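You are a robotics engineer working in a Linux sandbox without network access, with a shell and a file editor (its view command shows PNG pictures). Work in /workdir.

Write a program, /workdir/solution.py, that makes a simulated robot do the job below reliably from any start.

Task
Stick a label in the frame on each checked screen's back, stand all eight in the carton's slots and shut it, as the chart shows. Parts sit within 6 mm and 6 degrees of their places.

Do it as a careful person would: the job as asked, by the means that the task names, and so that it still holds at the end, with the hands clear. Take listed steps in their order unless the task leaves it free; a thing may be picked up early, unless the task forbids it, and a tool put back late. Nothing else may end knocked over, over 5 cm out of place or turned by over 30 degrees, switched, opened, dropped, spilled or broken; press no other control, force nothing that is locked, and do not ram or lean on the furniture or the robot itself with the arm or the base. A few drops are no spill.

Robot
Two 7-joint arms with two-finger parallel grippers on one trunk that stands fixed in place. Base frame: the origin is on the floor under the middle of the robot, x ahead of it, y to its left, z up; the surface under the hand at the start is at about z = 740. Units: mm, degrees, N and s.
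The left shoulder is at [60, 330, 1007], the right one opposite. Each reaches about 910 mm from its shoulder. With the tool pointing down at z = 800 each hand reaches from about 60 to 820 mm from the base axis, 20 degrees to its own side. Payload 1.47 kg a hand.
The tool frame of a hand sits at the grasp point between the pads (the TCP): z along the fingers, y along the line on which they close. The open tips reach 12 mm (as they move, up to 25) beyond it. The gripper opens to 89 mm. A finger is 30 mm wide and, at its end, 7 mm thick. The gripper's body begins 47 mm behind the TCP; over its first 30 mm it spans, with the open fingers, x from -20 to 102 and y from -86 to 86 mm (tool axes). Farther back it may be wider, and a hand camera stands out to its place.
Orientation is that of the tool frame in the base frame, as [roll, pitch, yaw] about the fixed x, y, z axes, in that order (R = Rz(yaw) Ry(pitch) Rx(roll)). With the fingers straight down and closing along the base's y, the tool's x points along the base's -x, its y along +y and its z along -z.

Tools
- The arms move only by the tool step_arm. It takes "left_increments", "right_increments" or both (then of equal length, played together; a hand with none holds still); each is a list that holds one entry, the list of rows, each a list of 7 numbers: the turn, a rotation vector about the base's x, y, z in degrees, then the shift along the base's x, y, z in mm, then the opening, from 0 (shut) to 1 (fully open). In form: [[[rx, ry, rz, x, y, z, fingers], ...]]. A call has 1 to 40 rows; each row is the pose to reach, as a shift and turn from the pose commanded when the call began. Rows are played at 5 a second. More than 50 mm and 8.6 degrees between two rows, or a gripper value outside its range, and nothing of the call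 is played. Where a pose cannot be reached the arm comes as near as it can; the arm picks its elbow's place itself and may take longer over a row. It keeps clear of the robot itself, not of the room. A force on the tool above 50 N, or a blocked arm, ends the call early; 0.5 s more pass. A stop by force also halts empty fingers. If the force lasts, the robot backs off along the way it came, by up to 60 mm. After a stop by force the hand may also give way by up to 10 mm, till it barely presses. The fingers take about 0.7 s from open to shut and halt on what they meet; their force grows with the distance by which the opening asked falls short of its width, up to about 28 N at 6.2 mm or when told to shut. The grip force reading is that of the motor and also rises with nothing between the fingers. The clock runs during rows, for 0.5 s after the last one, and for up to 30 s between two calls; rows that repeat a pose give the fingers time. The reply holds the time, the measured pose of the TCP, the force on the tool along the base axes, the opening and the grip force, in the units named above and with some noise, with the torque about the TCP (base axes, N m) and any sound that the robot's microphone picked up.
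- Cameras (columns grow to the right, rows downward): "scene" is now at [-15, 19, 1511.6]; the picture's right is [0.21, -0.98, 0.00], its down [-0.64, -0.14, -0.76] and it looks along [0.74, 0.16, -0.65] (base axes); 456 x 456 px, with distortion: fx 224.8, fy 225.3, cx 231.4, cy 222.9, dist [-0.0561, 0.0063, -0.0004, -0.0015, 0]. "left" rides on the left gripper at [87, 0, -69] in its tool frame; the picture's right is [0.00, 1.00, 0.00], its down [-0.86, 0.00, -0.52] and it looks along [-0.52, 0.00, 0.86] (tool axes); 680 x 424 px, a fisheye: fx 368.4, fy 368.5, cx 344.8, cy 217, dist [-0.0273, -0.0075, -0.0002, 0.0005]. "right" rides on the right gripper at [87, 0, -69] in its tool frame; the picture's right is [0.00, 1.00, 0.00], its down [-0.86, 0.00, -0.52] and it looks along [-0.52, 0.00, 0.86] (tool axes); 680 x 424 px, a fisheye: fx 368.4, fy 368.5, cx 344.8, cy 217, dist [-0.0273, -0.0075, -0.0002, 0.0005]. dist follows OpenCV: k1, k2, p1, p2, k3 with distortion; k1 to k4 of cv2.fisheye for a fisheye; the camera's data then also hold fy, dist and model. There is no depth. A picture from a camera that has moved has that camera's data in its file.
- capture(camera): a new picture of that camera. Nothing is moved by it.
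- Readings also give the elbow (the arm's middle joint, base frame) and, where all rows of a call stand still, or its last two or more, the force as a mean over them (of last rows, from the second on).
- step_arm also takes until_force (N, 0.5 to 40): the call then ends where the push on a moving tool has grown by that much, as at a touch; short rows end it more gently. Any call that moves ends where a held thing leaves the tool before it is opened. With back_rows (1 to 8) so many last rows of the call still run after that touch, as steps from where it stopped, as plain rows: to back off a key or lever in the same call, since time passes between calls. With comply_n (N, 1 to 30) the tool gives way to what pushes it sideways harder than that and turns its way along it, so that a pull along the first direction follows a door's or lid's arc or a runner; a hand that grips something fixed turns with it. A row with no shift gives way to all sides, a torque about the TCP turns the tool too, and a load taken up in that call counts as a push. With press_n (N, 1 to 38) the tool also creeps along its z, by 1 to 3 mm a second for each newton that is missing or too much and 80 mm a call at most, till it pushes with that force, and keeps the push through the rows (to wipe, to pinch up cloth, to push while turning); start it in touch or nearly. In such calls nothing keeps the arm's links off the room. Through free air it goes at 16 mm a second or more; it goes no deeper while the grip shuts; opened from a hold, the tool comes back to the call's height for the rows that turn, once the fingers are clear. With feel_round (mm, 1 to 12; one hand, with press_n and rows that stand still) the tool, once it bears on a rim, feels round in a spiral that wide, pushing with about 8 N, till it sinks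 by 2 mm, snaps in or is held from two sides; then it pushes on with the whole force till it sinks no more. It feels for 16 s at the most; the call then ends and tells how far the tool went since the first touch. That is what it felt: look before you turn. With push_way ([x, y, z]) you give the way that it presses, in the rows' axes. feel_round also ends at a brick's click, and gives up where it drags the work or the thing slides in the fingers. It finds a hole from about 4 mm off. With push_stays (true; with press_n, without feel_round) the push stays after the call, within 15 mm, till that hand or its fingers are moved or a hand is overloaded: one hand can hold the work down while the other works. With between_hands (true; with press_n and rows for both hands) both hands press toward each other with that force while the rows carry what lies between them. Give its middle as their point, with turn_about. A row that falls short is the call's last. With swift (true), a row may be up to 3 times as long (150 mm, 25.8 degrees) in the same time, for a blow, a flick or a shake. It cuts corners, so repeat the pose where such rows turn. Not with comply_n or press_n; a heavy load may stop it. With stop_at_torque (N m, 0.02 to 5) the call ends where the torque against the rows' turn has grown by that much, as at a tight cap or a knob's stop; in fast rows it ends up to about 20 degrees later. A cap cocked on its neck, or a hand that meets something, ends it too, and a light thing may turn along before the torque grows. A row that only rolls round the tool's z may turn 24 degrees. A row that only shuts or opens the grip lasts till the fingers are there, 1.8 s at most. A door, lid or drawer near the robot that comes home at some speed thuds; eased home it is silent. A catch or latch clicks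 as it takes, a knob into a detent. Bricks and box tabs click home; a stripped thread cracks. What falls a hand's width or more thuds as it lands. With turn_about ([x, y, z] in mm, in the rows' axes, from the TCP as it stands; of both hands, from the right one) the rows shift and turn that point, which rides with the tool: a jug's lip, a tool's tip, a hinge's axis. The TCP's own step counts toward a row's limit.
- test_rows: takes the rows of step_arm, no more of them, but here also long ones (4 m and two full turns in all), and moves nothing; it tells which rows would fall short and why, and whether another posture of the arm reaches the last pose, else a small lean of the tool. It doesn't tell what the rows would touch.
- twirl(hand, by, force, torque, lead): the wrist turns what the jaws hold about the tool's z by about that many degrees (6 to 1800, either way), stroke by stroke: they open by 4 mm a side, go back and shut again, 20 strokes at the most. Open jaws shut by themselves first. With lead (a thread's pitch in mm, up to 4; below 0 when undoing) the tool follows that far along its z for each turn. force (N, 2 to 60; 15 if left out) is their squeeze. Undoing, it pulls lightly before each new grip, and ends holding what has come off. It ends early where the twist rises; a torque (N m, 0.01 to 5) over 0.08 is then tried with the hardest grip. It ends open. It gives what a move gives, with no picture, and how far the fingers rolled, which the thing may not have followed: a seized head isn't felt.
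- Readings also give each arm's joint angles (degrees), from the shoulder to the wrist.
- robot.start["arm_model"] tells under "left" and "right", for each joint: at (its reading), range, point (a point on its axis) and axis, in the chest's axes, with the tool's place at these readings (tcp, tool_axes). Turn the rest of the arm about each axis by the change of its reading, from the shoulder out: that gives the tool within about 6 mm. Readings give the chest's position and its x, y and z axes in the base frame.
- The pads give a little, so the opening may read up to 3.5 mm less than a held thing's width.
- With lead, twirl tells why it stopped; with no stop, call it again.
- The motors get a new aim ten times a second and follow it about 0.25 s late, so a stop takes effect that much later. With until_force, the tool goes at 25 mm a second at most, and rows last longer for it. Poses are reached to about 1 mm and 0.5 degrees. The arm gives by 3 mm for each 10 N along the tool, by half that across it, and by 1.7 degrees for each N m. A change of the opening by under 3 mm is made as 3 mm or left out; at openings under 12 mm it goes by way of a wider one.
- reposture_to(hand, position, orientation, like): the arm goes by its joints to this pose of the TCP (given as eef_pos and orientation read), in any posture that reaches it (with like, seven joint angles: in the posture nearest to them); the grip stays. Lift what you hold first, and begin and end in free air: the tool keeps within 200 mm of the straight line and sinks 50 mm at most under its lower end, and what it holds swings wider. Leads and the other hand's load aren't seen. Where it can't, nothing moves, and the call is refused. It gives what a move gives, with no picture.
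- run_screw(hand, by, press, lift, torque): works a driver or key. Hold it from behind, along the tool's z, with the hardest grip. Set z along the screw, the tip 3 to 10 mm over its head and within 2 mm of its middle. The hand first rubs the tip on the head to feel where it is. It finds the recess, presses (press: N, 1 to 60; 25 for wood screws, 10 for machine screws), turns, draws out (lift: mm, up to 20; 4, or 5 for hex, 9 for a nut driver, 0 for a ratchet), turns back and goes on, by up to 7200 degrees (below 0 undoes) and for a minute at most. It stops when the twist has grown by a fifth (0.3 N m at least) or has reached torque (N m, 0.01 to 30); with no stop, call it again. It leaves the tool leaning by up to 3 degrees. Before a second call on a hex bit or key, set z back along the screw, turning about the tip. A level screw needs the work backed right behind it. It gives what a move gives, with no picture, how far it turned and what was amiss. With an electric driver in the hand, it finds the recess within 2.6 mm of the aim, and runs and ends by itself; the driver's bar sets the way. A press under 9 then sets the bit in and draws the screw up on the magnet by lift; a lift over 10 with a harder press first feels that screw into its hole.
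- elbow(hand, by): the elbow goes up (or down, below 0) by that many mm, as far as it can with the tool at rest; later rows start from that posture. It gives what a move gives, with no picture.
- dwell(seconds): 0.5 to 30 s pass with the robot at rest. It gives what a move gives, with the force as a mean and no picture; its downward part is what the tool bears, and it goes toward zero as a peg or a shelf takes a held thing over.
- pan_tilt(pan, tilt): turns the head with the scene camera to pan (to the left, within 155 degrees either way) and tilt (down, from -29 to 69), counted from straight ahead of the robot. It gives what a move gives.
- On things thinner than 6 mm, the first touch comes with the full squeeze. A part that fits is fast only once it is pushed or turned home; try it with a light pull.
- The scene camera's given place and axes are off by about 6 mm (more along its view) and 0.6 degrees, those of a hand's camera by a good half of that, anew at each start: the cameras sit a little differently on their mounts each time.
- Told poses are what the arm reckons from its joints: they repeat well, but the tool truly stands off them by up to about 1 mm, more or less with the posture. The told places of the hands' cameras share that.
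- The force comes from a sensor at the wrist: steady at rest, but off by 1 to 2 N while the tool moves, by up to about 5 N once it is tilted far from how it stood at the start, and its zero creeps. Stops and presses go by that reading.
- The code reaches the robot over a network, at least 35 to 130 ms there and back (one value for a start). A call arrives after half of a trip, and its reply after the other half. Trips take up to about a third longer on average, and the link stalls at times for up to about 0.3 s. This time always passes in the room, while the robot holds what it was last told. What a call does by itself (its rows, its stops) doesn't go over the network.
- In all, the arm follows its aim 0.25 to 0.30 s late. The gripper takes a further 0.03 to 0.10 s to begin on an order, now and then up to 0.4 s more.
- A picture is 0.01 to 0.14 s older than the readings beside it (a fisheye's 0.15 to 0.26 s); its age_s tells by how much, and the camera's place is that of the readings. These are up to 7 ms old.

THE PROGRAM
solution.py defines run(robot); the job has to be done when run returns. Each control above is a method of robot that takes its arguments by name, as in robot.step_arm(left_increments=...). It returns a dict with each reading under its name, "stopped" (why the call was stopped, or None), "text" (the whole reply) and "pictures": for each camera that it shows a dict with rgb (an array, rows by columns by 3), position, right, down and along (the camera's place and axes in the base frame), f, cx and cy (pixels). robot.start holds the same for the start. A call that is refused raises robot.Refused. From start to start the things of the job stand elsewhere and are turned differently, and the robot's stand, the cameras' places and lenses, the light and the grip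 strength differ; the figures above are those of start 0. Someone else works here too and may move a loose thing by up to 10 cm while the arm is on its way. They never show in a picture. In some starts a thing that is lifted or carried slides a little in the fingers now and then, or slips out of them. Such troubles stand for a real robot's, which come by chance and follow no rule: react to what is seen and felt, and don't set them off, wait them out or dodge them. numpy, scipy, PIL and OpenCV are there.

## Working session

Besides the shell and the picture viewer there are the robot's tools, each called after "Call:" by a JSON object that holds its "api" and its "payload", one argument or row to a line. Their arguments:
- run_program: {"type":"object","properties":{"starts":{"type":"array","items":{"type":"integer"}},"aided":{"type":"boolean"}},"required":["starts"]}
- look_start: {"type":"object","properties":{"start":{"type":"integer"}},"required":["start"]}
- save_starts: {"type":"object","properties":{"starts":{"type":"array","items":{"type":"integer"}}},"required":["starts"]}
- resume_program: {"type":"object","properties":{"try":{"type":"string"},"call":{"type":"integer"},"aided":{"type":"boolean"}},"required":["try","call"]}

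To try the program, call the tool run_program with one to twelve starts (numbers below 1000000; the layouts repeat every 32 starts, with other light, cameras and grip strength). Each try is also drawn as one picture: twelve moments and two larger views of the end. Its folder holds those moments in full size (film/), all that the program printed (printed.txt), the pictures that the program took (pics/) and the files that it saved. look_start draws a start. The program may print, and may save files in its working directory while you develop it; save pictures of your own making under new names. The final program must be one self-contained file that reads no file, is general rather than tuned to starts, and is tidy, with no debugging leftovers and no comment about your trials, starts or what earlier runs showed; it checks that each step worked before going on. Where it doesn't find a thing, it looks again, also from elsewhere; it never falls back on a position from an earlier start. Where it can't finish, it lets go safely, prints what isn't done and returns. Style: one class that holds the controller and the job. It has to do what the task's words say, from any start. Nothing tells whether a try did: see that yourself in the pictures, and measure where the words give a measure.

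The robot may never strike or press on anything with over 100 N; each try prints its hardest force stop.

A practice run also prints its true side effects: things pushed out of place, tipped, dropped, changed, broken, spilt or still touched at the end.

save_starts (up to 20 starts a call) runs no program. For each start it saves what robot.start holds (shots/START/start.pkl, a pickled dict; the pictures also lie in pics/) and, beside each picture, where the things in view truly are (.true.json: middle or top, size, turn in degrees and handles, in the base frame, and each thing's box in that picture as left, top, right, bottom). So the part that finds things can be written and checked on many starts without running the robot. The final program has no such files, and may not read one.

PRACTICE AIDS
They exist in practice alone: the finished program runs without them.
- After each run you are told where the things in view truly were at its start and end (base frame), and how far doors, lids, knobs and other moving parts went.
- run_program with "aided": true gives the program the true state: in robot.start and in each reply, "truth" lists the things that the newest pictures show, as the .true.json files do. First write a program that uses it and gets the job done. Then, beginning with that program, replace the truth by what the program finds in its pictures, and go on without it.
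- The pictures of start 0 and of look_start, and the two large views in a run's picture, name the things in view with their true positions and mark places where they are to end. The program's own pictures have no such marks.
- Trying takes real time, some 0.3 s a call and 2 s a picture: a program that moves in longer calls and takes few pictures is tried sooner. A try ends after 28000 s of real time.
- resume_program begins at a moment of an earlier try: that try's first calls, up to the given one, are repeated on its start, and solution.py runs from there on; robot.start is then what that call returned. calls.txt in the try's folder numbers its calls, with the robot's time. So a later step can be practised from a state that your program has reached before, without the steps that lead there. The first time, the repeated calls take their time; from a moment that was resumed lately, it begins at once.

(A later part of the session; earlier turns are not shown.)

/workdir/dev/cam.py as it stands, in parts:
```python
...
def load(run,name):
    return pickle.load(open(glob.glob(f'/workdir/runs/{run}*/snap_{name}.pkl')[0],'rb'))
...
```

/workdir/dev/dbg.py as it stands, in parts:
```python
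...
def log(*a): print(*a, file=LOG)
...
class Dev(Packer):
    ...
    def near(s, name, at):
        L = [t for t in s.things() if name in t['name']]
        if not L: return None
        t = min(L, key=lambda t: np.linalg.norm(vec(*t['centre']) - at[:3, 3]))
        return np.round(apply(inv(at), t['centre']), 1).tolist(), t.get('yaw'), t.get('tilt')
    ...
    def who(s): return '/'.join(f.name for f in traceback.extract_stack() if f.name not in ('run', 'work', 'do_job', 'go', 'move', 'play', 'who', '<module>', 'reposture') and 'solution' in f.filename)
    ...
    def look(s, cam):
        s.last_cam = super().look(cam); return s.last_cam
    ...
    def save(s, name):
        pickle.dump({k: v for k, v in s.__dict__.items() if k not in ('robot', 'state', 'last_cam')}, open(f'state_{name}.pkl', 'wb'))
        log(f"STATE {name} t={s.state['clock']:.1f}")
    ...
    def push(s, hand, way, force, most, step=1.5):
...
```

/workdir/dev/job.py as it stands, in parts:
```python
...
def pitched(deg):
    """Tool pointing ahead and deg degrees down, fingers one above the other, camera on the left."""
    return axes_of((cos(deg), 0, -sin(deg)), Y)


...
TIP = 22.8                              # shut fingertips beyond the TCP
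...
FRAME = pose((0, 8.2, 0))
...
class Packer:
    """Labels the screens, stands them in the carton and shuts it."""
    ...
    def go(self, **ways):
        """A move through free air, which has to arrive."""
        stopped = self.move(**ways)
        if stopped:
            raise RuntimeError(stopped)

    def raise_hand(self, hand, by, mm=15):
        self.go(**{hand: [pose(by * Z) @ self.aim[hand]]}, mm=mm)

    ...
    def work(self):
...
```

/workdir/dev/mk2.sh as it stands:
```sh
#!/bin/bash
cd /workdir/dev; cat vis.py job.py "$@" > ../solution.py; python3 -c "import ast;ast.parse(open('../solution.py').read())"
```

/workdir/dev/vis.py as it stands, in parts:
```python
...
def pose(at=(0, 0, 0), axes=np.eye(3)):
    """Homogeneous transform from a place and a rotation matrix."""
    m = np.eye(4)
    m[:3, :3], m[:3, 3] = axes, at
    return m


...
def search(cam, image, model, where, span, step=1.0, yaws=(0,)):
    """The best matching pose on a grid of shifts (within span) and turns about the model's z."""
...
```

```bash
cd /workdir/runs/039_start4; awk '/STATE cycle7/{f=1} f' log.txt | grep -v 'left \[' | sed 's/stick_label\///g; s/lay_label\/lay_label/LL/; s/ q \[.*//' | cut -c1-170 | head -75; ls pics | tail -12
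```

```text
STATE cycle7 t=772.8
t=774.9 pick_label/pick_label repost right err [0.3 0.3 0.3 -0.2 0 -0.1] [83, -61, -62, 158, -101, 59, -7]
t=776.3 pick_label/pick_label right [452.7, -227.8, 875.7] err [0.2 0 -0.2 0.3 0 0] F [ 0.16  0.03 -0.81] w 23.6
  fit 64 LABEL [488.7 -227.7 815.5 0 0 -0.3] share 1.00
t=778.4 pick_label/pick_label right [453.9, -227.8, 834.1] err [0.4 0.3 -0.1 0.3 0 0] F [-0.1  0.1 -0.4] w 23.6
t=781.7 pick_label/pick_label right [466.5, -229.5, 854.5] err [-1.2 -0.9 0 -0.2 -0.1 0.1] F [ 0.1  0.4 -0.5] w 23.6
t=782.9 pick_label/pick_label right [466.4, -229.5, 854.5] err [-1.2 -0.9 -0.1 -0.2 -0.1 0.1] F [ 0.    0.39 -0.49] w 0.4
!! t=784 k=7 pick_label/pick_label row 4 (right hand): the held thing left the tool; th [] w 8.0 0.4 at [[465.5, -229.3, 897.6]]
t=784.0 pick_label/pick_label right [465.5, -229.3, 897.6] err [-1 -34.7 33 -0.2 0 0] F [-0.2  0.  -0.5] w 0.4
t=785.6 pick_label/pick_label right [466.5, -228.6, 945.8] err [-0.3 0.1 -0.4 -0.2 -0.1 0.1] F [ 0.   0.1 -0.3] w 0.4
t=787.0 pick_screen repost left err [-1.5 0.3 -0.1 0.1 0 0] [13, -10, 1, 123, 0, 68, -76]
  fit 65 SCREEN_TOP [613.4 228.8 783 69.2 -69.7 -69.5] share 0.63
t=797.5 present repost right err [-1 0.6 0.6 0.2 -0.2 0.1] [112, -42, -48, 140, -78, 72, 6]
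t=805.2 secure_screen/inspect_screen/inspect_screen/face_off right [453.4, -59.0, 1014.0] err [0.3 -0.9 -0.5 -0.1 0.4 -0.2] F [ 0.06  0.18 -0.05] w 0.4
  fit 66 SCREEN [428.5 -65.4 930.5 -0.1 0.3 -0.4] share 0.80
  slide 1.3 0.0 [-0.2 1.3 0]
  match 67 [-0.7 0.8 0 0 0 2.5] score 0.93
t=808.0 LL right [405.9, -56.6, 982.0] err [0.6 -0.8 -1 -0.3 0.4 -0.2] F [-0.2  0.2 -0.2] w 0.4
t=809.4 LL right [407.3, -56.9, 970.5] err [0.3 0.4 -0.1 0.1 -0.2 0.1] F [-0.1  0.  -0.1] w 0.4
t=810.6 LL right [407.3, -56.9, 970.5] err [0.3 0.4 -0.1 0.1 -0.2 0.1] F [-0.14  0.13 -0.19] w 23.9
t=812.8 LL right [416.8, -57.2, 964.0] err [0.1 -0.2 0 0.1 -0.2 -0.2] F [-0.3  0.  -0.2] w 23.9
t=814.5 LL right [421.6, -56.8, 961.1] err [0.6 0.2 0.3 -0.1 -0.2 0.2] F [-0.14  0.04 -0.21] w 23.9
t=815.9 LL/push/push right [421.5, -56.9, 959.9] err [0.5 0.4 0.4 -0.1 -0.1 0.2] F [-0.18  0.05 -0.27] w 23.9
t=817.3 LL/push/push right [421.5, -56.9, 959.2] err [0.5 0.6 0 -0.1 -0.1 0.2] F [-0.23  0.29  0.35] w 23.9
t=818.7 LL/push/push right [421.5, -56.8, 958.7] err [0.5 0.9 -0.4 -0.2 -0.1 0.2] F [-0.4   0.16  1.22] w 23.9
t=820.1 LL/push/push right [420.7, -56.7, 958.3] err [0.6 0.2 -0.6 -0.2 -0.1 0.2] F [ 0.59 -0.14  1.67] w 24.3
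t=821.5 LL/push/push right [420.7, -56.6, 958.1] err [0.7 0.4 -0.9 -0.2 -0.1 0.2] F [ 0.26 -0.11  2.21] w 24.3
t=822.9 LL/push/push right [420.6, -57.2, 958.1] err [0.1 0.4 -1.3 -0.2 0 0.1] F [-0.09  0.71  2.36] w 24.3
t=824.2 LL/push/push right [420.9, -57.0, 957.6] err [0.3 0.8 -1.4 -0.3 0 0.2] F [-0.34  0.    3.3 ] w 24.3
t=825.5 LL right [420.7, -57.2, 956.3] err [0.2 0.6 -0.1 0.2 0 0.1] F [-0.15 -0.01  0.64] w 32.5
t=826.3 LL/raise_hand right [420.4, -57.4, 959.7] err [-0.1 0.3 -0.4 0.2 0 0.2] F [ 0.   0.1 -0.4] w 32.5
t=827.7 LL right [421.8, -57.8, 961.7] err [-0.5 0.4 -0.3 0.2 0 0.2] F [-0.01  0.03 -0.26] w 24.3
t=829.1 LL/push/push right [421.7, -57.5, 960.7] err [-0.2 0.6 -0.4 0.2 0 0.2] F [-0.14  0.   -0.21] w 24.3
t=830.5 LL/push/push right [420.9, -57.4, 959.5] err [-0.1 0 -0.2 0.2 0 0.2] F [-0.07  0.   -0.29] w 24.3
t=831.8 LL/push/push right [421.0, -57.4, 958.1] err [0 0.4 0.1 0.2 0 0.2] F [-0.03 -0.14 -0.22] w 24.3
t=833.3 LL/push/push right [420.9, -57.4, 957.2] err [0 0.6 0 0.2 0 0.2] F [-0.08 -0.14 -0.18] w 24.3
t=834.7 LL/push/push right [419.9, -57.3, 955.9] err [0.1 -0.1 0.2 0.2 0 0.2] F [-0.13  0.   -0.24] w 24.3
t=836.0 LL/push/push right [419.9, -57.2, 955.9] err [0.1 0 -0.2 0.2 0 0.2] F [-0.11 -0.01 -0.21] w 24.3
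t=837.7 LL/press_label right [411.5, -57.6, 958.9] err [0.5 0.6 -0.6 0 -0.4 0] F [ 0.01  0.12 -0.02] w 14.4
t=839.1 LL/press_label/push/push right [411.4, -57.6, 956.7] err [0.5 0.5 0.1 0 -0.4 0] F [-0.07 -0.03 -0.36] w 14.4
t=840.5 LL/press_label/push/push right [411.4, -57.6, 955.9] err [0.5 0.5 -0.6 0 -0.4 0] F [-0.1   0.02 -0.28] w 14.4
t=841.8 LL/press_label/push/push right [410.8, -57.3, 954.4] err [0.8 -0.1 -0.6 -0.1 -0.3 0.1] F [ 0.67 -0.25  1.27] w 14.4
t=843.2 LL/press_label/push/push right [411.1, -57.5, 954.0] err [0.6 0.2 -1.6 -0.1 -0.3 0] F [0.36 0.13 2.76] w 14.4
t=844.6 LL/press_label/push/push right [411.3, -57.3, 953.3] err [0.8 0.4 -1.8 -0.1 -0.3 0] F [ 0.16 -0.33  3.62] w 14.4
t=846.0 LL/press_label/push/push right [411.3, -57.6, 953.3] err [0.5 0.4 -2.4 -0.1 -0.2 0] F [0.   0.18 3.97] w 14.4
t=847.4 LL/press_label/push/push right [411.4, -57.3, 952.6] err [0.8 0.5 -2.2 -0.2 -0.2 0.1] F [-0.27 -0.65  5.44] w 14.4
t=848.6 LL/press_label/raise_hand right [410.8, -57.5, 958.4] err [0.6 -0.1 0 0 -0.4 0] F [-0.3  0.1 -0.5] w 14.4
X d7.5 T F3.5 z3.9 w24.3 t18 far20.8 | n F0.1 z2.2 w24.3 t0 far20.8 | T F5.5 z-1.1 w14.4 t1 far20.8 |
t=850.6 press_label right [427.1, -57.8, 958.5] err [0.4 0.4 -0.2 0 -0.4 0] F [-0.14  0.03 -0.2 ] w 14.4
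t=852.0 press_label/push/push right [427.1, -57.9, 956.3] err [0.3 0.4 0.5 0 -0.4 0] F [-0.11  0.07 -0.2 ] w 14.4
t=853.4 press_label/push/push right [427.0, -57.9, 955.3] err [0.3 0.3 0 0 -0.4 0] F [-0.19  0.13 -0.13] w 14.4
t=854.8 press_label/push/push right [427.3, -57.7, 954.4] err [0.5 0.6 -0.6 0 -0.3 0] F [-0.32  0.07  1.11] w 14.4
t=856.1 press_label/push/push right [427.4, -57.6, 953.5] err [0.6 0.7 -1.1 0 -0.3 0] F [-0.49 -0.32  3.07] w 14.4
t=857.5 press_label/push/push right [427.4, -57.7, 953.5] err [0.5 0.7 -1.9 0 -0.3 0] F [-0.57 -0.49  3.31] w 14.4
t=858.9 press_label/push/push right [427.0, -57.8, 953.0] err [0.4 0.3 -2.1 -0.1 -0.2 0.1] F [-0.14 -0.59  4.64] w 14.4
t=859.9 press_label/raise_hand right [427.0, -58.2, 958.5] err [0 0.3 0.4 0 -0.4 0.1] F [ 0.   0.1 -0.3] w 14.4
t=861.3 inspect_screen/inspect_screen/face_off right [454.6, -59.4, 1013.4] err [-0.1 0.3 0.1 0.2 -0.3 -0.1] F [-0.01  0.07  0.  ] w 14.4
  fit 68 SCREEN [428.7 -66.2 929.6 -0.1 0.4 -0.4] share 0.81
  slide 1.2 0.0 [-0.4 1.1 0]
  match 69 [4.3 13.5 0 0 0 0.5] score 0.46
t=864.3 inspect_screen/inspect_screen/face_off right [454.5, -59.3, 1013.3] err [0 0.2 0.2 0.2 -0.3 -0.1] F [-0.15  0.13 -0.3 ] w 14.4
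  fit 70 SCREEN [428.5 -66.1 929.8 -0.1 0.2 -0.4] share 0.82
  slide 1.5 0.0 [-0.6 1.4 0]
  match 71 [4.3 13.5 0 0 0 0.5] score 0.48
t=866.8 lift_hands right [424.2, -99.0, 1013.9] err [0.3 -0.3 -0.6 -0.2 0.2 -0.1] F [-0.5  0.   0. ] w 14.4
602_left.json
602_left.png
615_right.json
615_right.png
625_right.json
625_right.png
635_right.json
635_right.png
646_right.json
646_right.png
648_right.json
648_right.png
```

```bash
cd /workdir/runs/039_start4; python3 -c "
from PIL import Image
ims=[Image.open(f'pics/{n}_right.png').rotate(180) for n in (625,635,646,648)]
W=Image.new('RGB',(1360,848))
for i,m in enumerate(ims): W.paste(m,((i%2)*680,(i//2)*424))
W.save('/workdir/pics/out.png')"
```

```text
(no output)
```

View /workdir/pics/out.png

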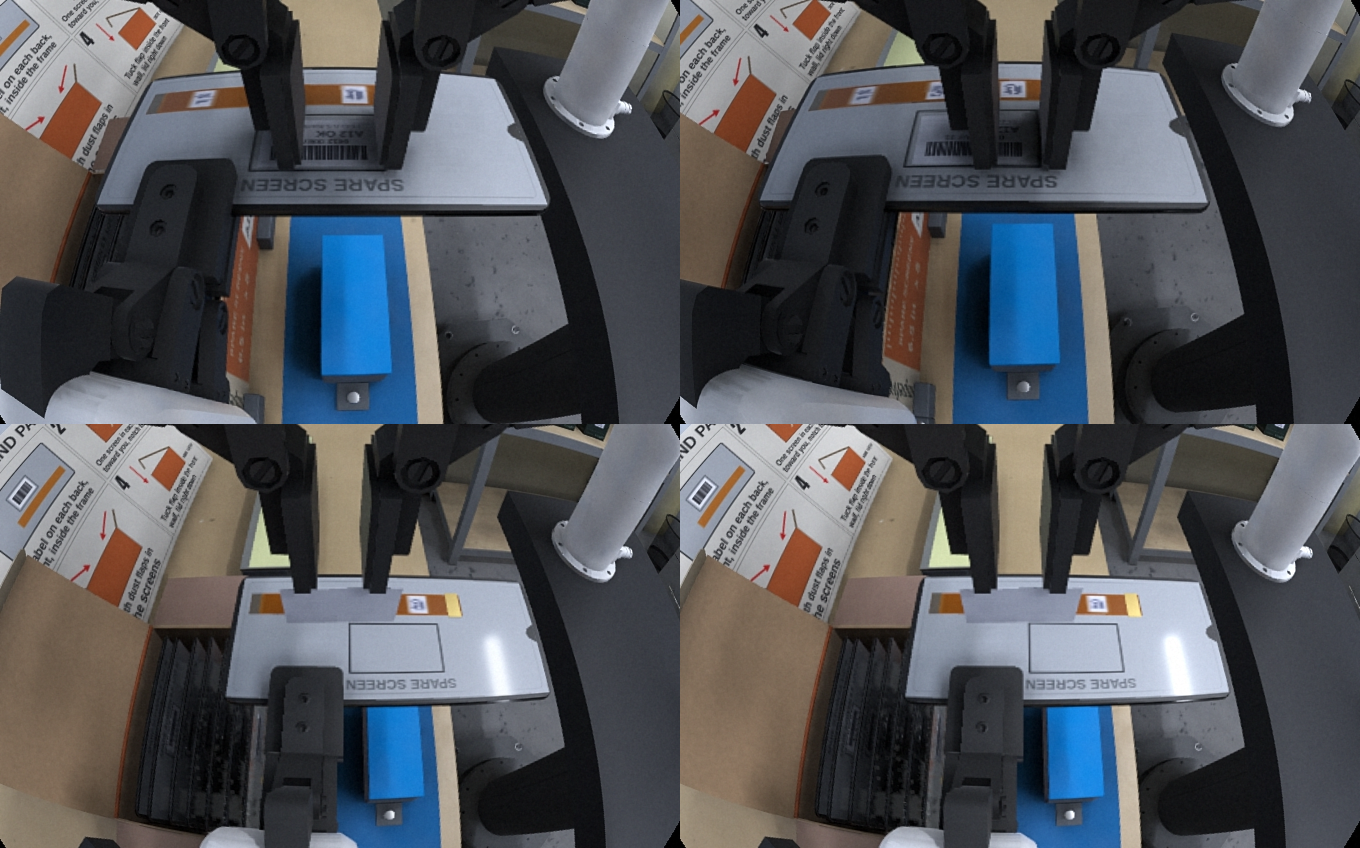

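```bash
cd /workdir/runs; python3 - <<'EOF'
import re,glob
for r in sorted(glob.glob('03[6-9]*')):
    L=open(r+'/log.txt').read().split('\n'); out=[];cur=[];F0=None;n=0
    for i,l in enumerate(L):
        m=re.search(r' right \[.*?F \[.*?(\S+)\s*\] w',l)
        if m and not l.startswith('!!'):
            f=float(m[1])
            if 'push' in l and 'label' in l:
                if f-F0>3: n+=1
                if 'push' not in L[i+1]: cur.append(f'{f-F0:.1f}/{n}')
            else: F0=f;n=0
        if l.startswith('LABEL'): out.append(' '.join(cur[-2:])); cur=[]
    print(r,' | '.join(out+[' '.join(cur[-2:])]))
EOF
python3 -c "
import json,glob
f=sorted(glob.glob('/workdir/shots/0/pics/*right*.true.json'))[0]; d=json.load(open(f)); T=d['things'] if isinstance(d,dict) else d
print([t for t in T if 'label' in t['name']][:1], d.keys() if isinstance(d,dict) else '')"
```

```text
036_start14 4.9/3 5.2/3 | 5.3/4 4.7/3 | 5.6/4 5.8/4 | 5.4/3 4.8/3 | 4.7/4 5.7/4 | 5.1/4 5.5/4 | 4.8/3 5.6/4 | 4.7/3 5.0/4 | 
036_start34 5.3/4 5.7/3 | 5.5/4 5.3/3 | 5.3/3 5.8/5 | 5.5/4 5.7/4 | 4.7/4 5.2/4 | 4.8/4 5.7/3 | 4.8/4 5.3/3 | 5.4/4 5.7/5 | 
036_start4 5.6/4 5.8/4 | 5.1/4 5.3/4 | 5.5/4 5.9/4 | 4.9/3 5.6/6 | 5.6/4 5.7/3 | 5.1/4 5.5/4 | 5.4/4 5.5/4 | 5.6/4 5.3/3 | 
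036_start45 4.7/4 5.5/3 | 4.9/2 5.7/4 | 4.7/4 5.9/4 | 5.7/4 5.5/4 | 5.5/4 5.2/4 | 5.1/4 4.7/3 | 5.2/4 5.8/5 | 5.6/4 4.8/2 | 
037_start3 5.5/10 5.3/4 | 5.5/3 5.6/4 | 5.1/4 5.4/4 | 4.8/3 5.5/4 | 4.9/3 4.7/4 | 4.7/3 5.7/4 | 5.9/6 5.9/4 | 5.3/5 5.9/5 | 
037_start36 6.2/9 5.2/3 | 5.8/10 5.8/4 | 5.8/9 5.9/4 | 5.8/8 5.8/4 | 5.3/7 5.6/4 | 5.1/4 5.3/3 | 5.4/8 5.8/4 | 5.5/10 5.8/4 | 
037_start7 5.2/4 5.5/4 | 4.3/3 5.5/4 | 5.0/3 5.6/4 | 5.2/5 5.3/4 | 5.1/5 4.8/4 | 5.1/3 5.5/4 | 5.1/3 5.7/4 | 8.6/10 4.7/4 | 
038_start4 5.2/4 5.8/4 | 5.1/4 4.7/4 | 5.5/5 5.5/4 | 5.1/3 5.6/4 | 
038_start7 4.8/3 5.5/3 | 5.4/5 5.8/4 | 5.7/4 5.8/4 | 5.6/4 5.7/4 | 
039_start36 5.4/4 5.5/3 | 5.1/3 5.7/3 | 5.6/5 5.9/4 | 5.6/4 5.3/3 | 5.1/2 4.8/3 | 5.6/4 5.4/4 | 5.0/4 5.8/3 | 5.1/4 5.8/4 | 
039_start39 4.8/3 4.7/3 | 5.5/5 5.8/4 | 4.8/4 5.1/3 | 5.2/4 6.1/4 | 5.5/5 4.8/4 | 5.3/3 5.8/4 | 5.6/4 5.8/4 | 5.0/3 5.8/4 | 
039_start4 5.3/3 5.7/4 | 5.5/4 5.7/4 | 5.3/3 4.7/4 | 5.6/4 4.7/3 | 5.4/5 4.8/3 | 5.2/4 5.8/4 | 4.7/3 5.1/4 | 5.5/3 4.8/3
039_start7 5.6/4 4.7/4
[{'name': 'stock label', 'centre': [537.0, -28.0, 815.0], 'size': [22.0, 40.0, 0.0], 'yaw': -90.0, 'tilt': 0, 'foot_top_z': [815.0, 816.0], 'box': [389, 220, 410, 248]}] dict_keys(['time_s', 'things'])
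```

```bash
cd /workdir/dev; cat > x10.py <<'EOF'
class Exp(Dev):
    def press_label(self, place):
        if 'lay_label' not in self.who(): return
        base = place @ pose(15.5 * X)
        x = (-2, -15.5)[self.packed % 2]
        out = [f'k{self.packed} x{x}']
        def st(tag):
            self.look('right'); c, yaw, t = self.near('label', base)
            out.append(f'{tag} [{c[0]:.1f} {c[1]:.1f} {c[2]:.1f}] t{t} y{(yaw + 180) % 180 - 90:.0f};')
            return t
        st('free')
        sgn = 1
        for force in (0.7, 1.5, 2.5, 4, 5.5, 8):
            self.go(right=[(base @ pose((x, -2 * sgn, TIP + 4), pitched(90)), 14)], mm=5, rest=3)
            F0 = self.force('right')
            Packer.push(self, 'right', -Z, force, 14, 0.6 if force < 2 else 1.5)
            F1 = self.force('right') - F0
            self.go(right=[pose((0, 4 * sgn, 0)) @ self.aim['right']], mm=1, rest=3)
            F2 = self.force('right') - F0
            self.raise_hand('right', 12, mm=4)
            t = st(f'F{F1[2]:.1f}/{F2[2]:.1f} Fy{F2[1]:.1f} drag{4 * sgn}'); sgn = -sgn
            if t > 10: break
        log('Y', *out)
    def stow_screen(self, k):
        if k == 3: raise RuntimeError('enough')
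        super().stow_screen(k)
    def let_go(self): pass
def run(robot):
    Exp(robot).work()
EOF
./mk2.sh dbg.py x10.py
```

```text
(no output)
```

Call:
{"api": "run_program", "payload": {
  "starts": [4,36],
  "aided": true
}}

```text
start 4: the program ran to its end; ended at 624 s after 444 calls; force stops 0; side effects: lcd is still touched; picture: runs/040_start4/film.png
truly, at the start (base frame, mm): checked screen middle [405.0, 230.0, 783.0], turned 0.0 degrees; stock label middle [487.0, -228.0, 815.0], turned -90.0 degrees; checked screen middle [435.0, 230.0, 783.0], turned 0.0 degrees; stock label middle [487.0, -260.0, 815.0], turned -90.0 degrees; checked screen middle [465.0, 230.0, 783.0], turned 0.0 degrees; stock label middle [487.0, -292.0, 815.0], turned -90.0 degrees; checked screen middle [495.0, 230.0, 783.0], turned 0.0 degrees; stock label middle [487.0, -324.0, 815.0], turned -90.0 degrees; checked screen middle [525.0, 230.0, 783.0], turned 0.0 degrees; stock label middle [487.0, -356.0, 815.0], turned -90.0 degrees; checked screen middle [555.0, 230.0, 783.0], turned 0.0 degrees; stock label middle [487.0, -388.0, 815.0], turned -90.0 degrees; checked screen middle [585.0, 230.0, 783.0], turned 0.0 degrees; stock label middle [487.0, -420.0, 815.0], turned -90.0 degrees; checked screen middle [615.0, 230.0, 783.0], turned 0.0 degrees; stock label middle [487.0, -452.0, 815.0], turned -90.0 degrees
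truly, at the end (base frame, mm): checked screen middle [609.0, -51.0, 781.0], turned -180.0 degrees; stock label middle [487.0, -228.0, 815.0], turned -90.0 degrees; checked screen middle [594.0, -49.0, 781.0], turned 180.0 degrees; stock label middle [487.0, -260.0, 815.0], turned -90.0 degrees; checked screen middle [580.0, -48.0, 781.0], turned -180.0 degrees; stock label middle [487.0, -292.0, 815.0], turned -90.0 degrees; checked screen middle [399.0, -27.0, 1000.0], turned -90.0 degrees; stock label middle [487.0, -324.0, 815.0], turned -90.0 degrees; checked screen middle [525.0, 230.0, 783.0], turned 0.0 degrees; stock label middle [411.0, -24.0, 1002.0], turned -58.0 degrees; checked screen middle [555.0, 230.0, 783.0], turned 0.0 degrees; stock label middle [578.0, -49.0, 790.0], turned -92.0 degrees; checked screen middle [585.0, 230.0, 783.0], turned 0.0 degrees; stock label middle [593.0, -51.0, 790.0], turned 93.0 degrees; checked screen middle [615.0, 230.0, 783.0], turned 0.0 degrees; stock label middle [607.0, -53.0, 789.0], turned -94.0 degrees
!! t=340 k=2 pick_screen row 7 (left hand): the held thing left the tool; the [] w 0.0 0.4 at [[464.6, 189.8, 919.4]]
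!! t=358 k=2 stick_label/stick_label/secure_screen/inspect_screen slide [3 -6.6 6.1]
!! t=537 k=3 stick_label/stick_label/lay_label/lay_label/press_label row 4 (right hand): the held thing left the tool; th [] w 2.9 14.1 at [[412.9, -61.3, 956.8]]
Stopped: enough.
labels [1 -0.6 -0.5] [2 0.2 -0.5] [0.5 0.2 0] [10.9 -4.6 20.5] rounds 000-1
low {'MAT': 0.98, 'other': 0.9, 'RACK_ROW': 0.83, 'LABEL_ROW': 1.0, 'LABEL': 0.96, 'SCREEN_TOP': 0.74, 'SCREEN': 0.72, 'match': 0.78} t=624
Not done: 4 screens have no label; the label on screen 4 is off its frame; 5 screens are not in their slots; the dust flaps are not folded in; the lid is not shut.

start 36: the program ran to its end; ended at 626 s after 455 calls; force stops 0; side effects: lcd is still touched; picture: runs/040_start36/film.png
truly, at the start (base frame, mm): checked screen middle [405.0, 230.0, 783.0], turned 0.0 degrees; stock label middle [487.0, -228.0, 815.0], turned -90.0 degrees; checked screen middle [435.0, 230.0, 783.0], turned 0.0 degrees; stock label middle [487.0, -260.0, 815.0], turned -90.0 degrees; checked screen middle [465.0, 230.0, 783.0], turned 0.0 degrees; stock label middle [487.0, -292.0, 815.0], turned -90.0 degrees; checked screen middle [495.0, 230.0, 783.0], turned 0.0 degrees; stock label middle [487.0, -324.0, 815.0], turned -90.0 degrees; checked screen middle [525.0, 230.0, 783.0], turned 0.0 degrees; stock label middle [487.0, -356.0, 815.0], turned -90.0 degrees; checked screen middle [555.0, 230.0, 783.0], turned 0.0 degrees; stock label middle [487.0, -388.0, 815.0], turned -90.0 degrees; checked screen middle [585.0, 230.0, 783.0], turned 0.0 degrees; stock label middle [487.0, -420.0, 815.0], turned -90.0 degrees; checked screen middle [615.0, 230.0, 783.0], turned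 0.0 degrees; stock label middle [487.0, -452.0, 815.0], turned -90.0 degrees
truly, at the end (base frame, mm): checked screen middle [609.0, -49.0, 781.0], turned -179.0 degrees; stock label middle [487.0, -228.0, 815.0], turned -90.0 degrees; checked screen middle [596.0, -48.0, 781.0], turned -180.0 degrees; stock label middle [487.0, -260.0, 815.0], turned -90.0 degrees; checked screen middle [580.0, -48.0, 781.0], turned -179.0 degrees; stock label middle [487.0, -292.0, 815.0], turned -90.0 degrees; checked screen middle [400.0, -27.0, 1000.0], turned -90.0 degrees; stock label middle [487.0, -324.0, 815.0], turned -90.0 degrees; checked screen middle [525.0, 230.0, 783.0], turned 0.0 degrees; stock label middle [401.0, -19.0, 1002.0], turned -89.0 degrees; checked screen middle [555.0, 230.0, 783.0], turned 0.0 degrees; stock label middle [578.0, -48.0, 789.0], turned 91.0 degrees; checked screen middle [585.0, 230.0, 783.0], turned 0.0 degrees; stock label middle [594.0, -49.0, 790.0], turned 166.0 degrees; checked screen middle [615.0, 230.0, 783.0], turned 0.0 degrees; stock label middle [607.0, -52.0, 790.0], turned -91.0 degrees
!! t=187 k=1 pick_screen row 5 (left hand): the held thing left the tool; the [] w 0.0 0.5 at [[435.6, 190.5, 891.0]]
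!! t=342 k=2 pick_label/pick_label row 6 (right hand): the held thing left the tool; th [] w 7.9 0.5 at [[468.0, -387.9, 919.6]]
Stopped: enough.
labels [1.7 0.6 0.5] [1 0.2 -1] [-1 -0.4 -1] [0.5 -0.7 0.5] rounds 0000
low {'MAT': 1.0, 'other': 0.84, 'RACK_ROW': 0.85, 'LABEL_ROW': 0.98, 'LABEL': 0.96, 'SCREEN_TOP': 0.63, 'SCREEN': 0.69, 'match': 0.94} t=626
Not done: 4 screens have no label; 5 screens are not in their slots; the dust flaps are not folded in; the lid is not shut.
```

```bash
cd /workdir/runs; grep -h '^Y' 040*/log.txt
```

```text
Y k0 x-2 free [1.5 -0.3 -0.5] t0 y1; F1.2/1.1 Fy-0.7 drag4 [1.5 -0.3 -0.5] t0 y1; F1.5/2.0 Fy1.1 drag-4 [1.5 -0.3 -0.5] t0 y1; F2.2/3.4 Fy-2.3 drag4 [1.5 0.7 0.5] t0 y1; F3.9/3.7 Fy1.9 drag-4 [1.5 0.7 -0.5] t0 y1; F5.4/5.1 Fy-3.1 drag4 [1.5 -0.3 -0.5] t0 y1; F7.3/6.9 Fy2.6 drag-4 [1.5 0.7 -0.5] t0 y1;
Y k1 x-15.5 free [1.3 -0.1 -0.3] t0 y-1; F0.6/0.2 Fy-0.1 drag4 [1.3 -0.1 -0.3] t0 y-1; F1.5/1.9 Fy0.9 drag-4 [1.3 -0.1 -0.3] t0 y-1; F2.3/2.0 Fy-1.4 drag4 [1.3 -0.1 -0.3] t0 y-1; F3.5/2.7 Fy1.7 drag-4 [1.3 -0.1 -0.3] t1 y-1; F5.6/6.2 Fy-3.5 drag4 [1.3 -0.1 0.7] t1 y-1; F7.5/6.9 Fy2.5 drag-4 [1.3 -0.1 0.7] t1 y-1;
Y k2 x-2 free [0.3 -0.5 -0.4] t0 y0; F1.0/1.0 Fy-0.5 drag4 [0.3 -0.5 -0.4] t0 y0; F1.4/0.9 Fy0.6 drag-4 [0.3 -0.5 -0.4] t0 y0; F2.2/2.3 Fy-1.6 drag4 [0.3 -0.5 -0.4] t0 y0; F3.8/2.8 Fy1.8 drag-4 [0.3 -0.5 -0.4] t0 y0; F5.5/5.7 Fy-3.5 drag4 [0.3 -0.5 -0.4] t0 y0; F7.7/6.8 Fy2.3 drag-4 [0.3 -0.5 -0.4] t0 y0;
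Y k3 x-15.5 free [1.1 -0.0 0.1] t0 y1; F1.3/1.1 Fy-0.6 drag4 [1.1 -1.0 0.1] t0 y0; F1.3/1.0 Fy0.6 drag-4 [1.1 -0.0 0.1] t0 y1; F2.3/2.7 Fy-1.7 drag4 [1.1 -1.0 0.1] t0 y0; F4.2/3.6 Fy2.0 drag-4 [1.1 -0.0 0.1] t0 y1; F5.2/5.5 Fy-3.2 drag4 [1.1 -0.0 1.1] t0 y0; F7.4/6.7 Fy2.6 drag-4 [1.1 -0.0 1.1] t0 y1;
Y k0 x-2 free [0.9 -0.8 -0.2] t0 y0; F0.9/0.5 Fy-0.0 drag4 [0.9 -0.8 -0.2] t1 y0; F1.9/2.3 Fy1.2 drag-4 [0.9 -0.8 -0.2] t0 y0; F2.7/3.8 Fy-2.2 drag4 [0.9 -0.8 0.8] t0 y0; F4.0/3.4 Fy2.0 drag-4 [0.9 -0.8 0.8] t0 y0; F5.8/6.6 Fy-3.5 drag4 [0.9 -0.8 0.8] t0 y0; F7.7/7.3 Fy2.4 drag-4 [1.9 -0.8 0.8] t0 y0;
Y k1 x-15.5 free [2.4 0.3 -0.2] t0 y-1; F0.7/0.4 Fy-0.2 drag4 [2.4 0.3 -0.2] t0 y-1; F1.5/1.6 Fy1.0 drag-4 [2.4 0.3 -0.2] t0 y-1; F2.4/4.1 Fy-2.4 drag4 [2.4 -0.7 0.8] t0 y0; F3.6/3.1 Fy1.9 drag-4 [2.4 0.3 0.8] t0 y0; F5.4/5.7 Fy-3.4 drag4 [2.4 -0.7 0.8] t0 y0; F7.4/6.9 Fy2.5 drag-4 [2.4 -0.7 0.8] t0 y0;
Y k2 x-2 free [0.9 0.6 0.4] t0 y6; F1.4/2.0 Fy-1.3 drag4 [0.9 0.6 0.4] t0 y6; F1.5/2.0 Fy1.1 drag-4 [0.9 0.6 0.4] t1 y6; F2.4/3.4 Fy-2.1 drag4 [0.9 0.6 0.4] t1 y6; F3.9/3.4 Fy2.0 drag-4 [0.9 0.6 0.4] t1 y6; F5.5/5.4 Fy-3.3 drag4 [0.9 0.6 0.4] t1 y6; F6.9/6.9 Fy2.7 drag-4 [0.9 0.6 0.4] t1 y6;
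Y k3 x-15.5 free [1.8 -0.5 3.9] t13 y0; F1.1/0.9 Fy-0.8 drag4 [13.8 -4.5 -0.1] t0 y32; F1.7/1.8 Fy0.8 drag-4 [13.8 -4.5 -0.1] t0 y32; F2.2/3.1 Fy-1.6 drag4 [13.8 -4.5 -0.1] t0 y32; F3.8/3.4 Fy2.0 drag-4 [13.8 -4.5 -0.1] t0 y32; F5.7/5.6 Fy-3.2 drag4 [13.8 -4.5 -0.1] t0 y31; F7.4/7.0 Fy2.4 drag-4 [13.8 -4.5 -0.1] t0 y32;
```

```bash
cd /workdir/runs; grep -h '^X' 040*/log.txt;  awk '/STATE cycle3/{f=1} f' 040_start4/log.txt | grep -v 'left \[' | sed 's/stick_label\///g; s/lay_label\/lay_label/LL/; s/ q \[.*//' | cut -c1-170 | sed -n 8,32p
```

```text
X d9.1 T F2.9 z4.5 w24.0 t20 far21.3 | n F0.3 z2.3 w24.0 t0 far21.5 |
X d6.8 T F3.5 z4.2 w24.5 t16 far20.5 | n F0.5 z2.2 w23.5 t0 far21.3 |
X d8.0 T F2.8 z4.4 w24.0 t19 far20.2 | n F0.2 z1.8 w24.0 t0 far20.3 |
X d7.5 T F2.8 z4.4 w24.5 t15 far20.4 | n F0.2 z2.5 w23.5 t0 far21.1 |
X d8.0 T F3.0 z4.8 w24.3 t18 far20.9 | n F0.7 z1.8 w24.3 t0 far20.9 |
X d8.1 T F3.8 z4.5 w24.3 t18 far21.4 | n F0.6 z1.7 w24.3 t0 far22.4 |
X d8.2 T F3.7 z4.8 w24.3 t19 far20.7 | n F1.1 z2.1 w24.3 t0 far20.9 |
X d7.6 n F2.4 z3.6 w24.3 t13 far21.3 |
t=493.1 pick_label/pick_label right [466.5, -355.0, 945.6] err [0.3 -0.3 -0.4 -0.1 -0.1 0.3] F [-0.2  0.3 -0.3] w 0.4
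t=495.2 pick_screen repost left err [0.7 -0.4 -0.3 0.1 -0.2 0.1] [15, -10, -1, 122, 0, 68, -76]
  fit 34 SCREEN_TOP [492.9 230 783 69 -69.3 -69.6] share 0.76
t=506.8 present repost right err [-0.4 0.7 0.3 -0.2 -0.1 -0.1] [111, -42, -48, 140, -79, 72, 6]
t=514.5 secure_screen/inspect_screen/inspect_screen/face_off right [454.1, -59.0, 1013.4] err [-0.5 -0.6 0.1 0.2 0 -0.2] F [-0.17  0.05 -0.28] w 0.4
  fit 35 SCREEN [430.5 -66.7 930.1 -0.3 0 0.2] share 0.85
  slide 1.5 0.0 [0.9 1.2 0]
  match 36 [-0.8 -0.2 0 0 0 -1] score 0.94
t=517.4 LL right [408.0, -59.1, 981.1] err [0.6 -0.8 -0.3 0.1 0.2 0.1] F [-0.3  0.3 -0.5] w 0.4
t=518.8 LL right [409.3, -60.3, 969.8] err [-0.5 0.4 0.3 0.2 0.2 0.1] F [-0.3  0.1 -0.3] w 0.4
t=520.0 LL right [409.3, -60.2, 969.8] err [-0.4 0.4 0.3 0.3 -0.2 -0.3] F [-0.24  0.24 -0.39] w 23.9
t=522.4 LL right [419.0, -59.9, 963.7] err [-0.1 0.3 0 0.2 0 -0.3] F [ 0.2  0.3 -0.7] w 23.9
t=524.2 LL right [423.2, -60.0, 960.9] err [-0.2 0 0.1 0 -0.1 -0.1] F [-0.06  0.21 -0.22] w 23.9
t=525.5 LL/push/push right [423.2, -60.4, 960.0] err [-0.6 0.3 -0.1 0 -0.1 -0.1] F [-0.1   0.3  -0.28] w 23.9
t=526.9 LL/push/push right [423.2, -60.3, 959.1] err [-0.5 0.5 -0.2 0 -0.1 -0.1] F [-0.11  0.38  0.13] w 23.9
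t=528.3 LL/push/push right [423.0, -60.1, 958.4] err [-0.3 0.6 -0.5 -0.1 -0.1 -0.1] F [-0.16  0.37  0.84] w 23.9
t=529.7 LL/push/push right [422.4, -60.0, 958.0] err [-0.2 0.1 -0.8 -0.1 -0.1 -0.1] F [0.57 0.11 1.09] w 23.9
t=531.1 LL/push/push right [422.4, -60.0, 957.7] err [-0.2 0.3 -1.1 -0.1 -0.1 -0.1] F [0.14 0.18 1.7 ] w 23.9
t=532.5 LL/push/push right [422.3, -60.0, 957.0] err [-0.2 0.3 -0.9 -0.1 -0.1 -0.1] F [-0.48  0.12  2.  ] w 24.3
t=533.9 LL/push/push right [422.3, -60.0, 956.9] err [-0.2 0.4 -1.3 -0.1 -0.1 -0.1] F [-0.71  0.03  2.23] w 24.3
t=535.3 LL/push/push right [422.3, -60.0, 956.9] err [-0.2 0.5 -1.6 -0.1 -0.1 -0.1] F [-0.62  0.07  2.19] w 24.3
!! t=537 k=3 LL/press_label row 4 (right hand): the held thing left the tool; th [] w 2.9 14.1 at [[412.9, -61.3, 956.8]]
t=536.7 LL/press_label right [412.9, -61.3, 956.8] err [0.1 0.2 0.1 0 -0.4 -0.1] F [-0.19  0.09 -0.2 ] w 14.1
t=538.1 LL/press_label right [412.8, -61.6, 956.6] err [-0.2 0.1 0.3 0 0.1 -0.1] F [-0.14  0.3  -0.11] w 14.1
t=539.5 LL/press_label/push right [412.9, -61.6, 956.6] err [-0.2 0.2 -0.2 0 0.1 -0.1] F [-0.17  0.36 -0.15] w 14.1
```

```bash
cd /workdir/runs/039_start4; ls | grep -v '^f[0-9]' | tr '\n' ' '; grep -nE ' 8(3[5-9]|4[5-9]|5[0-9]|6[0-1])\.' calls.txt | cut -c1-150; head -3 calls.txt | cut -c1-200; cat ../../dev/x3.py | head -30
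```

```text
calls.txt film film.png log.txt pics printed.txt solution.py state_cycle0.pkl state_cycle1.pkl state_cycle2.pkl state_cycle3.pkl state_cycle4.pkl state_cycle5.pkl state_cycle6.pkl state_cycle7.pkl 570:570 836.0 s step_arm
571:571 836.1 s capture
572:572 837.7 s step_arm
573:573 839.1 s step_arm
578:578 846.0 s step_arm
579:579 847.4 s step_arm
580:580 847.5 s capture
581:581 848.6 s step_arm
582:582 850.6 s step_arm
583:583 852.0 s step_arm
584:584 853.4 s step_arm
585:585 854.8 s step_arm
586:586 856.1 s step_arm
587:587 857.5 s step_arm
588:588 858.9 s step_arm
589:589 859.9 s step_arm
590:590 861.3 s step_arm
591:591 861.3 s capture
1 0.1 s capture
2 1.7 s step_arm
3 1.8 s capture
class Exp(Dev):
    def do_job(self):
        self.find_mat()
        self.rack = self.survey('left', RACK_NEAR, RACK_ROW, ALL)
        self.carton = self.mat @ pose(CARTON_NEAR)
        self.dispenser = self.survey('right', DISPENSER_NEAR, LABEL_ROW, BLUE)
        self.go(left=[16], right=[24])
        self.pick_label(0)
        self.pick_screen(0)
        self.present([HALF_WAY])
        self.inspect_screen()
        self.park_right()
        self.go(left=[m @ inv(self.held) for m in (pose((0, 50, 0)) @ LABELLING_AT, HALF_WAY)])
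        self.return_screen()
        self.pick_screen(0)
        self.present([HALF_WAY])
        self.stick_label(0)
        self.stow_screen(0)
        views = {hand: [self.carton @ pose((-50, 115 * side, 130), DOWN)] for hand, side in zip(HANDS, (1, -1))}
        self.go(**views, rest=2)
        print('unfolded', self.flap_is_in('left', 1), self.flap_is_in('right', -1))
        self.fold_flaps()
        self.shut_lid()
def run(robot):
    Exp(robot).work()
```

```bash
cd /workdir/dev; cat > x11.py <<'EOF'
class Exp(Dev):
    def work(self):
        base = pose((428.5, -65.4, 930.5)) @ FRAME
        self.opening['left'] = 0; self.opening['right'] = 14
        def st(tag):
            self.look('right'); c, yaw, t = self.near('label', base)
            print(f'{tag} [{c[0]:.1f} {c[1]:.1f} {c[2]:.1f}] t{t} y{(yaw + 180) % 180 - 90:.0f};')
            return t
        st('free')
        sgn = 1
        for x, force in ((-15.5, 0.7), (-15.5, 1.5), (-15.5, 3), (-2, 1), (-2, 3), (-2, 5)):
            self.go(right=[(base @ pose((x, -2 * sgn, TIP + 4), pitched(90)), 14)], mm=5, rest=3)
            F0 = self.force('right')
            Packer.push(self, 'right', -Z, force, 14, 0.6 if force < 2 else 1.5)
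            F1 = self.force('right') - F0
            self.go(right=[pose((0, 4 * sgn, 0)) @ self.aim['right']], mm=1, rest=3)
            F2 = self.force('right') - F0
            self.raise_hand('right', 12, mm=4)
            t = st(f'x{x} F{F1[2]:.1f}/{F2[2]:.1f} Fy{F2[1]:.1f} drag{4 * sgn}'); sgn = -sgn
            if t > 10: break
def run(robot):
    Exp(robot).work()
EOF
./mk2.sh dbg.py x11.py
```

```text
(no output)
```

Call:
{"api": "resume_program", "payload": {
  "try": "039_start4",
  "call": 581,
  "aided": true
}}

```text
start 4: the program ran to its end; ended at 930 s after 62 calls; force stops 0; side effects: lcd is still touched; picture: runs/041_start4/film.png
truly, at the start (base frame, mm): checked screen middle [405.0, 230.0, 783.0], turned 0.0 degrees; stock label middle [487.0, -228.0, 815.0], turned -90.0 degrees; checked screen middle [435.0, 230.0, 783.0], turned 0.0 degrees; stock label middle [487.0, -260.0, 815.0], turned -90.0 degrees; checked screen middle [465.0, 230.0, 783.0], turned 0.0 degrees; stock label middle [487.0, -292.0, 815.0], turned -90.0 degrees; checked screen middle [495.0, 230.0, 783.0], turned 0.0 degrees; stock label middle [487.0, -324.0, 815.0], turned -90.0 degrees; checked screen middle [525.0, 230.0, 783.0], turned 0.0 degrees; stock label middle [487.0, -356.0, 815.0], turned -90.0 degrees; checked screen middle [555.0, 230.0, 783.0], turned 0.0 degrees; stock label middle [487.0, -388.0, 815.0], turned -90.0 degrees; checked screen middle [585.0, 230.0, 783.0], turned 0.0 degrees; stock label middle [487.0, -420.0, 815.0], turned -90.0 degrees; checked screen middle [615.0, 230.0, 783.0], turned 0.0 degrees; stock label middle [487.0, -452.0, 815.0], turned -90.0 degrees
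truly, at the end (base frame, mm): checked screen middle [609.0, -51.0, 781.0], turned -180.0 degrees; stock label middle [427.0, -58.0, 930.0], turned -90.0 degrees; checked screen middle [595.0, -49.0, 781.0], turned 180.0 degrees; stock label middle [518.0, -50.0, 789.0], turned 97.0 degrees; checked screen middle [579.0, -50.0, 781.0], turned -180.0 degrees; stock label middle [532.0, -50.0, 790.0], turned 90.0 degrees; checked screen middle [564.0, -50.0, 781.0], turned -180.0 degrees; stock label middle [547.0, -50.0, 789.0], turned -90.0 degrees; checked screen middle [549.0, -49.0, 781.0], turned -180.0 degrees; stock label middle [562.0, -52.0, 790.0], turned 94.0 degrees; checked screen middle [534.0, -50.0, 781.0], turned -180.0 degrees; stock label middle [577.0, -49.0, 791.0], turned -74.0 degrees; checked screen middle [520.0, -50.0, 781.0], turned -179.0 degrees; stock label middle [594.0, -51.0, 791.0], turned 151.0 degrees; checked screen middle [428.0, -67.0, 928.0], turned -90.0 degrees; stock label middle [607.0, -52.0, 788.0], turned 87.0 degrees
free [-1.5 -0.8 -0.5] t0 y0;
x-15.5 F0.7/1.2 Fy-0.7 drag4 [-1.5 -0.8 -0.5] t0 y0;
x-15.5 F1.7/1.8 Fy1.1 drag-4 [-1.5 -0.8 -0.5] t0 y0;
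x-15.5 F3.7/4.0 Fy-2.5 drag4 [-1.5 -0.8 -0.5] t0 y0;
x-2 F1.3/0.8 Fy0.4 drag-4 [-1.5 -0.8 -0.5] t0 y0;
x-2 F2.6/3.6 Fy-2.1 drag4 [-1.5 -0.8 -0.5] t0 y0;
x-2 F4.5/4.8 Fy2.9 drag-4 [-1.5 -0.8 -0.5] t0 y0;
```

```bash
cd /workdir/dev; cat > x11.py <<'EOF'
class Exp(Dev):
    def work(self):
        base = pose((428.5, -65.4, 930.5)) @ FRAME
        self.opening['left'] = 0; self.opening['right'] = 14
        def st(tag):
            self.look('right'); c, yaw, t = self.near('label', base)
            print(f'{tag} [{c[0]:.1f} {c[1]:.1f} {c[2]:.1f}] t{t} y{(yaw + 180) % 180 - 90:.0f};', self.force('right'), self.state['right_eef_pos'])
            return t
        st('pressed')
        for i in range(6):
            self.go(right=[pose((0, 0, 1.5)) @ self.aim['right']], rest=3); st('up')
        self.raise_hand('right', 30); st('high')
        self.go(right=[24], rest=3); st('open')
def run(robot):
    Exp(robot).work()
EOF
./mk2.sh dbg.py x11.py
```

```text
(no output)
```

Call:
{"api": "resume_program", "payload": {
  "try": "039_start4",
  "call": 588,
  "aided": true
}}

```text
start 4: the program ran to its end; ended at 871 s after 17 calls; force stops 0; side effects: lcd is still touched; picture: runs/042_start4/film.png
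truly, at the start (base frame, mm): checked screen middle [405.0, 230.0, 783.0], turned 0.0 degrees; stock label middle [487.0, -228.0, 815.0], turned -90.0 degrees; checked screen middle [435.0, 230.0, 783.0], turned 0.0 degrees; stock label middle [487.0, -260.0, 815.0], turned -90.0 degrees; checked screen middle [465.0, 230.0, 783.0], turned 0.0 degrees; stock label middle [487.0, -292.0, 815.0], turned -90.0 degrees; checked screen middle [495.0, 230.0, 783.0], turned 0.0 degrees; stock label middle [487.0, -324.0, 815.0], turned -90.0 degrees; checked screen middle [525.0, 230.0, 783.0], turned 0.0 degrees; stock label middle [487.0, -356.0, 815.0], turned -90.0 degrees; checked screen middle [555.0, 230.0, 783.0], turned 0.0 degrees; stock label middle [487.0, -388.0, 815.0], turned -90.0 degrees; checked screen middle [585.0, 230.0, 783.0], turned 0.0 degrees; stock label middle [487.0, -420.0, 815.0], turned -90.0 degrees; checked screen middle [615.0, 230.0, 783.0], turned 0.0 degrees; stock label middle [487.0, -452.0, 815.0], turned -90.0 degrees
truly, at the end (base frame, mm): checked screen middle [609.0, -51.0, 781.0], turned -180.0 degrees; stock label middle [427.0, -58.0, 930.0], turned -90.0 degrees; checked screen middle [595.0, -49.0, 781.0], turned 180.0 degrees; checked screen middle [579.0, -50.0, 781.0], turned -180.0 degrees; checked screen middle [564.0, -50.0, 781.0], turned -180.0 degrees; checked screen middle [549.0, -49.0, 781.0], turned -180.0 degrees; stock label middle [562.0, -52.0, 790.0], turned 94.0 degrees; checked screen middle [534.0, -50.0, 781.0], turned -180.0 degrees; stock label middle [577.0, -49.0, 791.0], turned -74.0 degrees; checked screen middle [520.0, -50.0, 781.0], turned -179.0 degrees; stock label middle [594.0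, -51.0, 791.0], turned 151.0 degrees; checked screen middle [427.0, -67.0, 928.0], turned -90.0 degrees; stock label middle [607.0, -52.0, 788.0], turned 87.0 degrees; slotted screen carton left dust flap middle [554.0, 54.0, 837.0], turned to 142.1 degrees (shut 0.0, open 150.0); slotted screen carton right dust flap middle [554.0, -153.0, 837.0], turned to 142.1 degrees (shut 0.0, open 150.0); slotted screen carton middle [555.0, -50.0, 781.0], turned -90.0 degrees
truly, parts that move: slotted screen carton right dust flap turns from 0 (shut) to 150 (open) degrees: 142.1 at the start, 142.1 to 142.1 on the way, 142.1 at the end; slotted screen carton lid turns from 0 (shut) to 175 (open) degrees: 126.8 at the start, 126.8 to 126.8 on the way, 126.8 at the end; slotted screen carton left dust flap turns from 0 (shut) to 150 (open) degrees: 142.1 at the start, 142.1 to 142.1 on the way, 142.1 at the end
pressed [-1.5 0.2 -2.5] t0 y0; [-0.14 -0.59  4.64] [427.1, -57.7, 953.3]
up [-1.5 0.2 -1.5] t0 y0; [-0.18 -0.6   3.57] [427.5, -57.5, 953.8]
up [-1.5 0.2 -1.5] t0 y0; [-0.27 -0.42  1.89] [427.5, -57.5, 954.2]
up [-1.5 -0.8 -0.5] t0 y0; [-0.16  0.02 -0.08] [427.4, -57.4, 955.3]
up [-1.5 -0.8 -0.5] t0 y0; [-0.28  0.08 -0.37] [427.2, -57.7, 956.6]
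up [-1.5 -0.8 -0.5] t0 y0; [-0.14  0.11 -0.37] [427.1, -57.9, 958.8]
up [-1.5 -0.8 -0.5] t0 y0; [-0.18  0.07 -0.35] [426.8, -57.9, 960.0]
high [-1.5 -0.8 -0.5] t0 y0; [ 0.   0.  -0.5] [426.9, -57.9, 989.4]
open [-1.5 -0.8 -0.5] t0 y0; [ 0.01 -0.11 -0.33] [427.4, -57.9, 990.5]
```

```bash
cd /workdir/dev; cat > x11.py <<'EOF'
class Exp(Dev):
    def work(self):
        base = pose((428.5, -65.4, 930.5)) @ FRAME
        self.opening['left'] = 0; self.opening['right'] = 14
        def st(tag):
            self.look('right'); c, yaw, t = self.near('label', base)
            print(f'{tag} [{c[0]:.1f} {c[1]:.1f} {c[2]:.1f}] t{t} y{(yaw + 180) % 180 - 90:.0f};', self.force('right'), self.state['right_eef_pos'])
            return t
        self.raise_hand('right', 8, mm=4); st('up')
        self.raise_hand('right', 30); st('high')
        self.go(right=[24], rest=3); st('open')
def run(robot):
    Exp(robot).work()
EOF
./mk2.sh dbg.py x11.py; cd ../runs; ls 042_start4 042_start4/film; tail -3 042_start4/calls.txt; grep -c . 042_start4/calls.txt
```

```text
042_start4:
calls.txt
film
film.png
log.txt
pics
printed.txt
solution.py

042_start4/film:
00_847s.png
01_847s.png
02_847s.png
03_847s.png
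04_847s.png
05_847s.png
06_871s.png
07_871s.png
08_871s.png
09_871s.png
10_871s.png
11_871s.png
603 868.9 s capture
604 870.5 s step_arm
605 870.6 s capture
605
```

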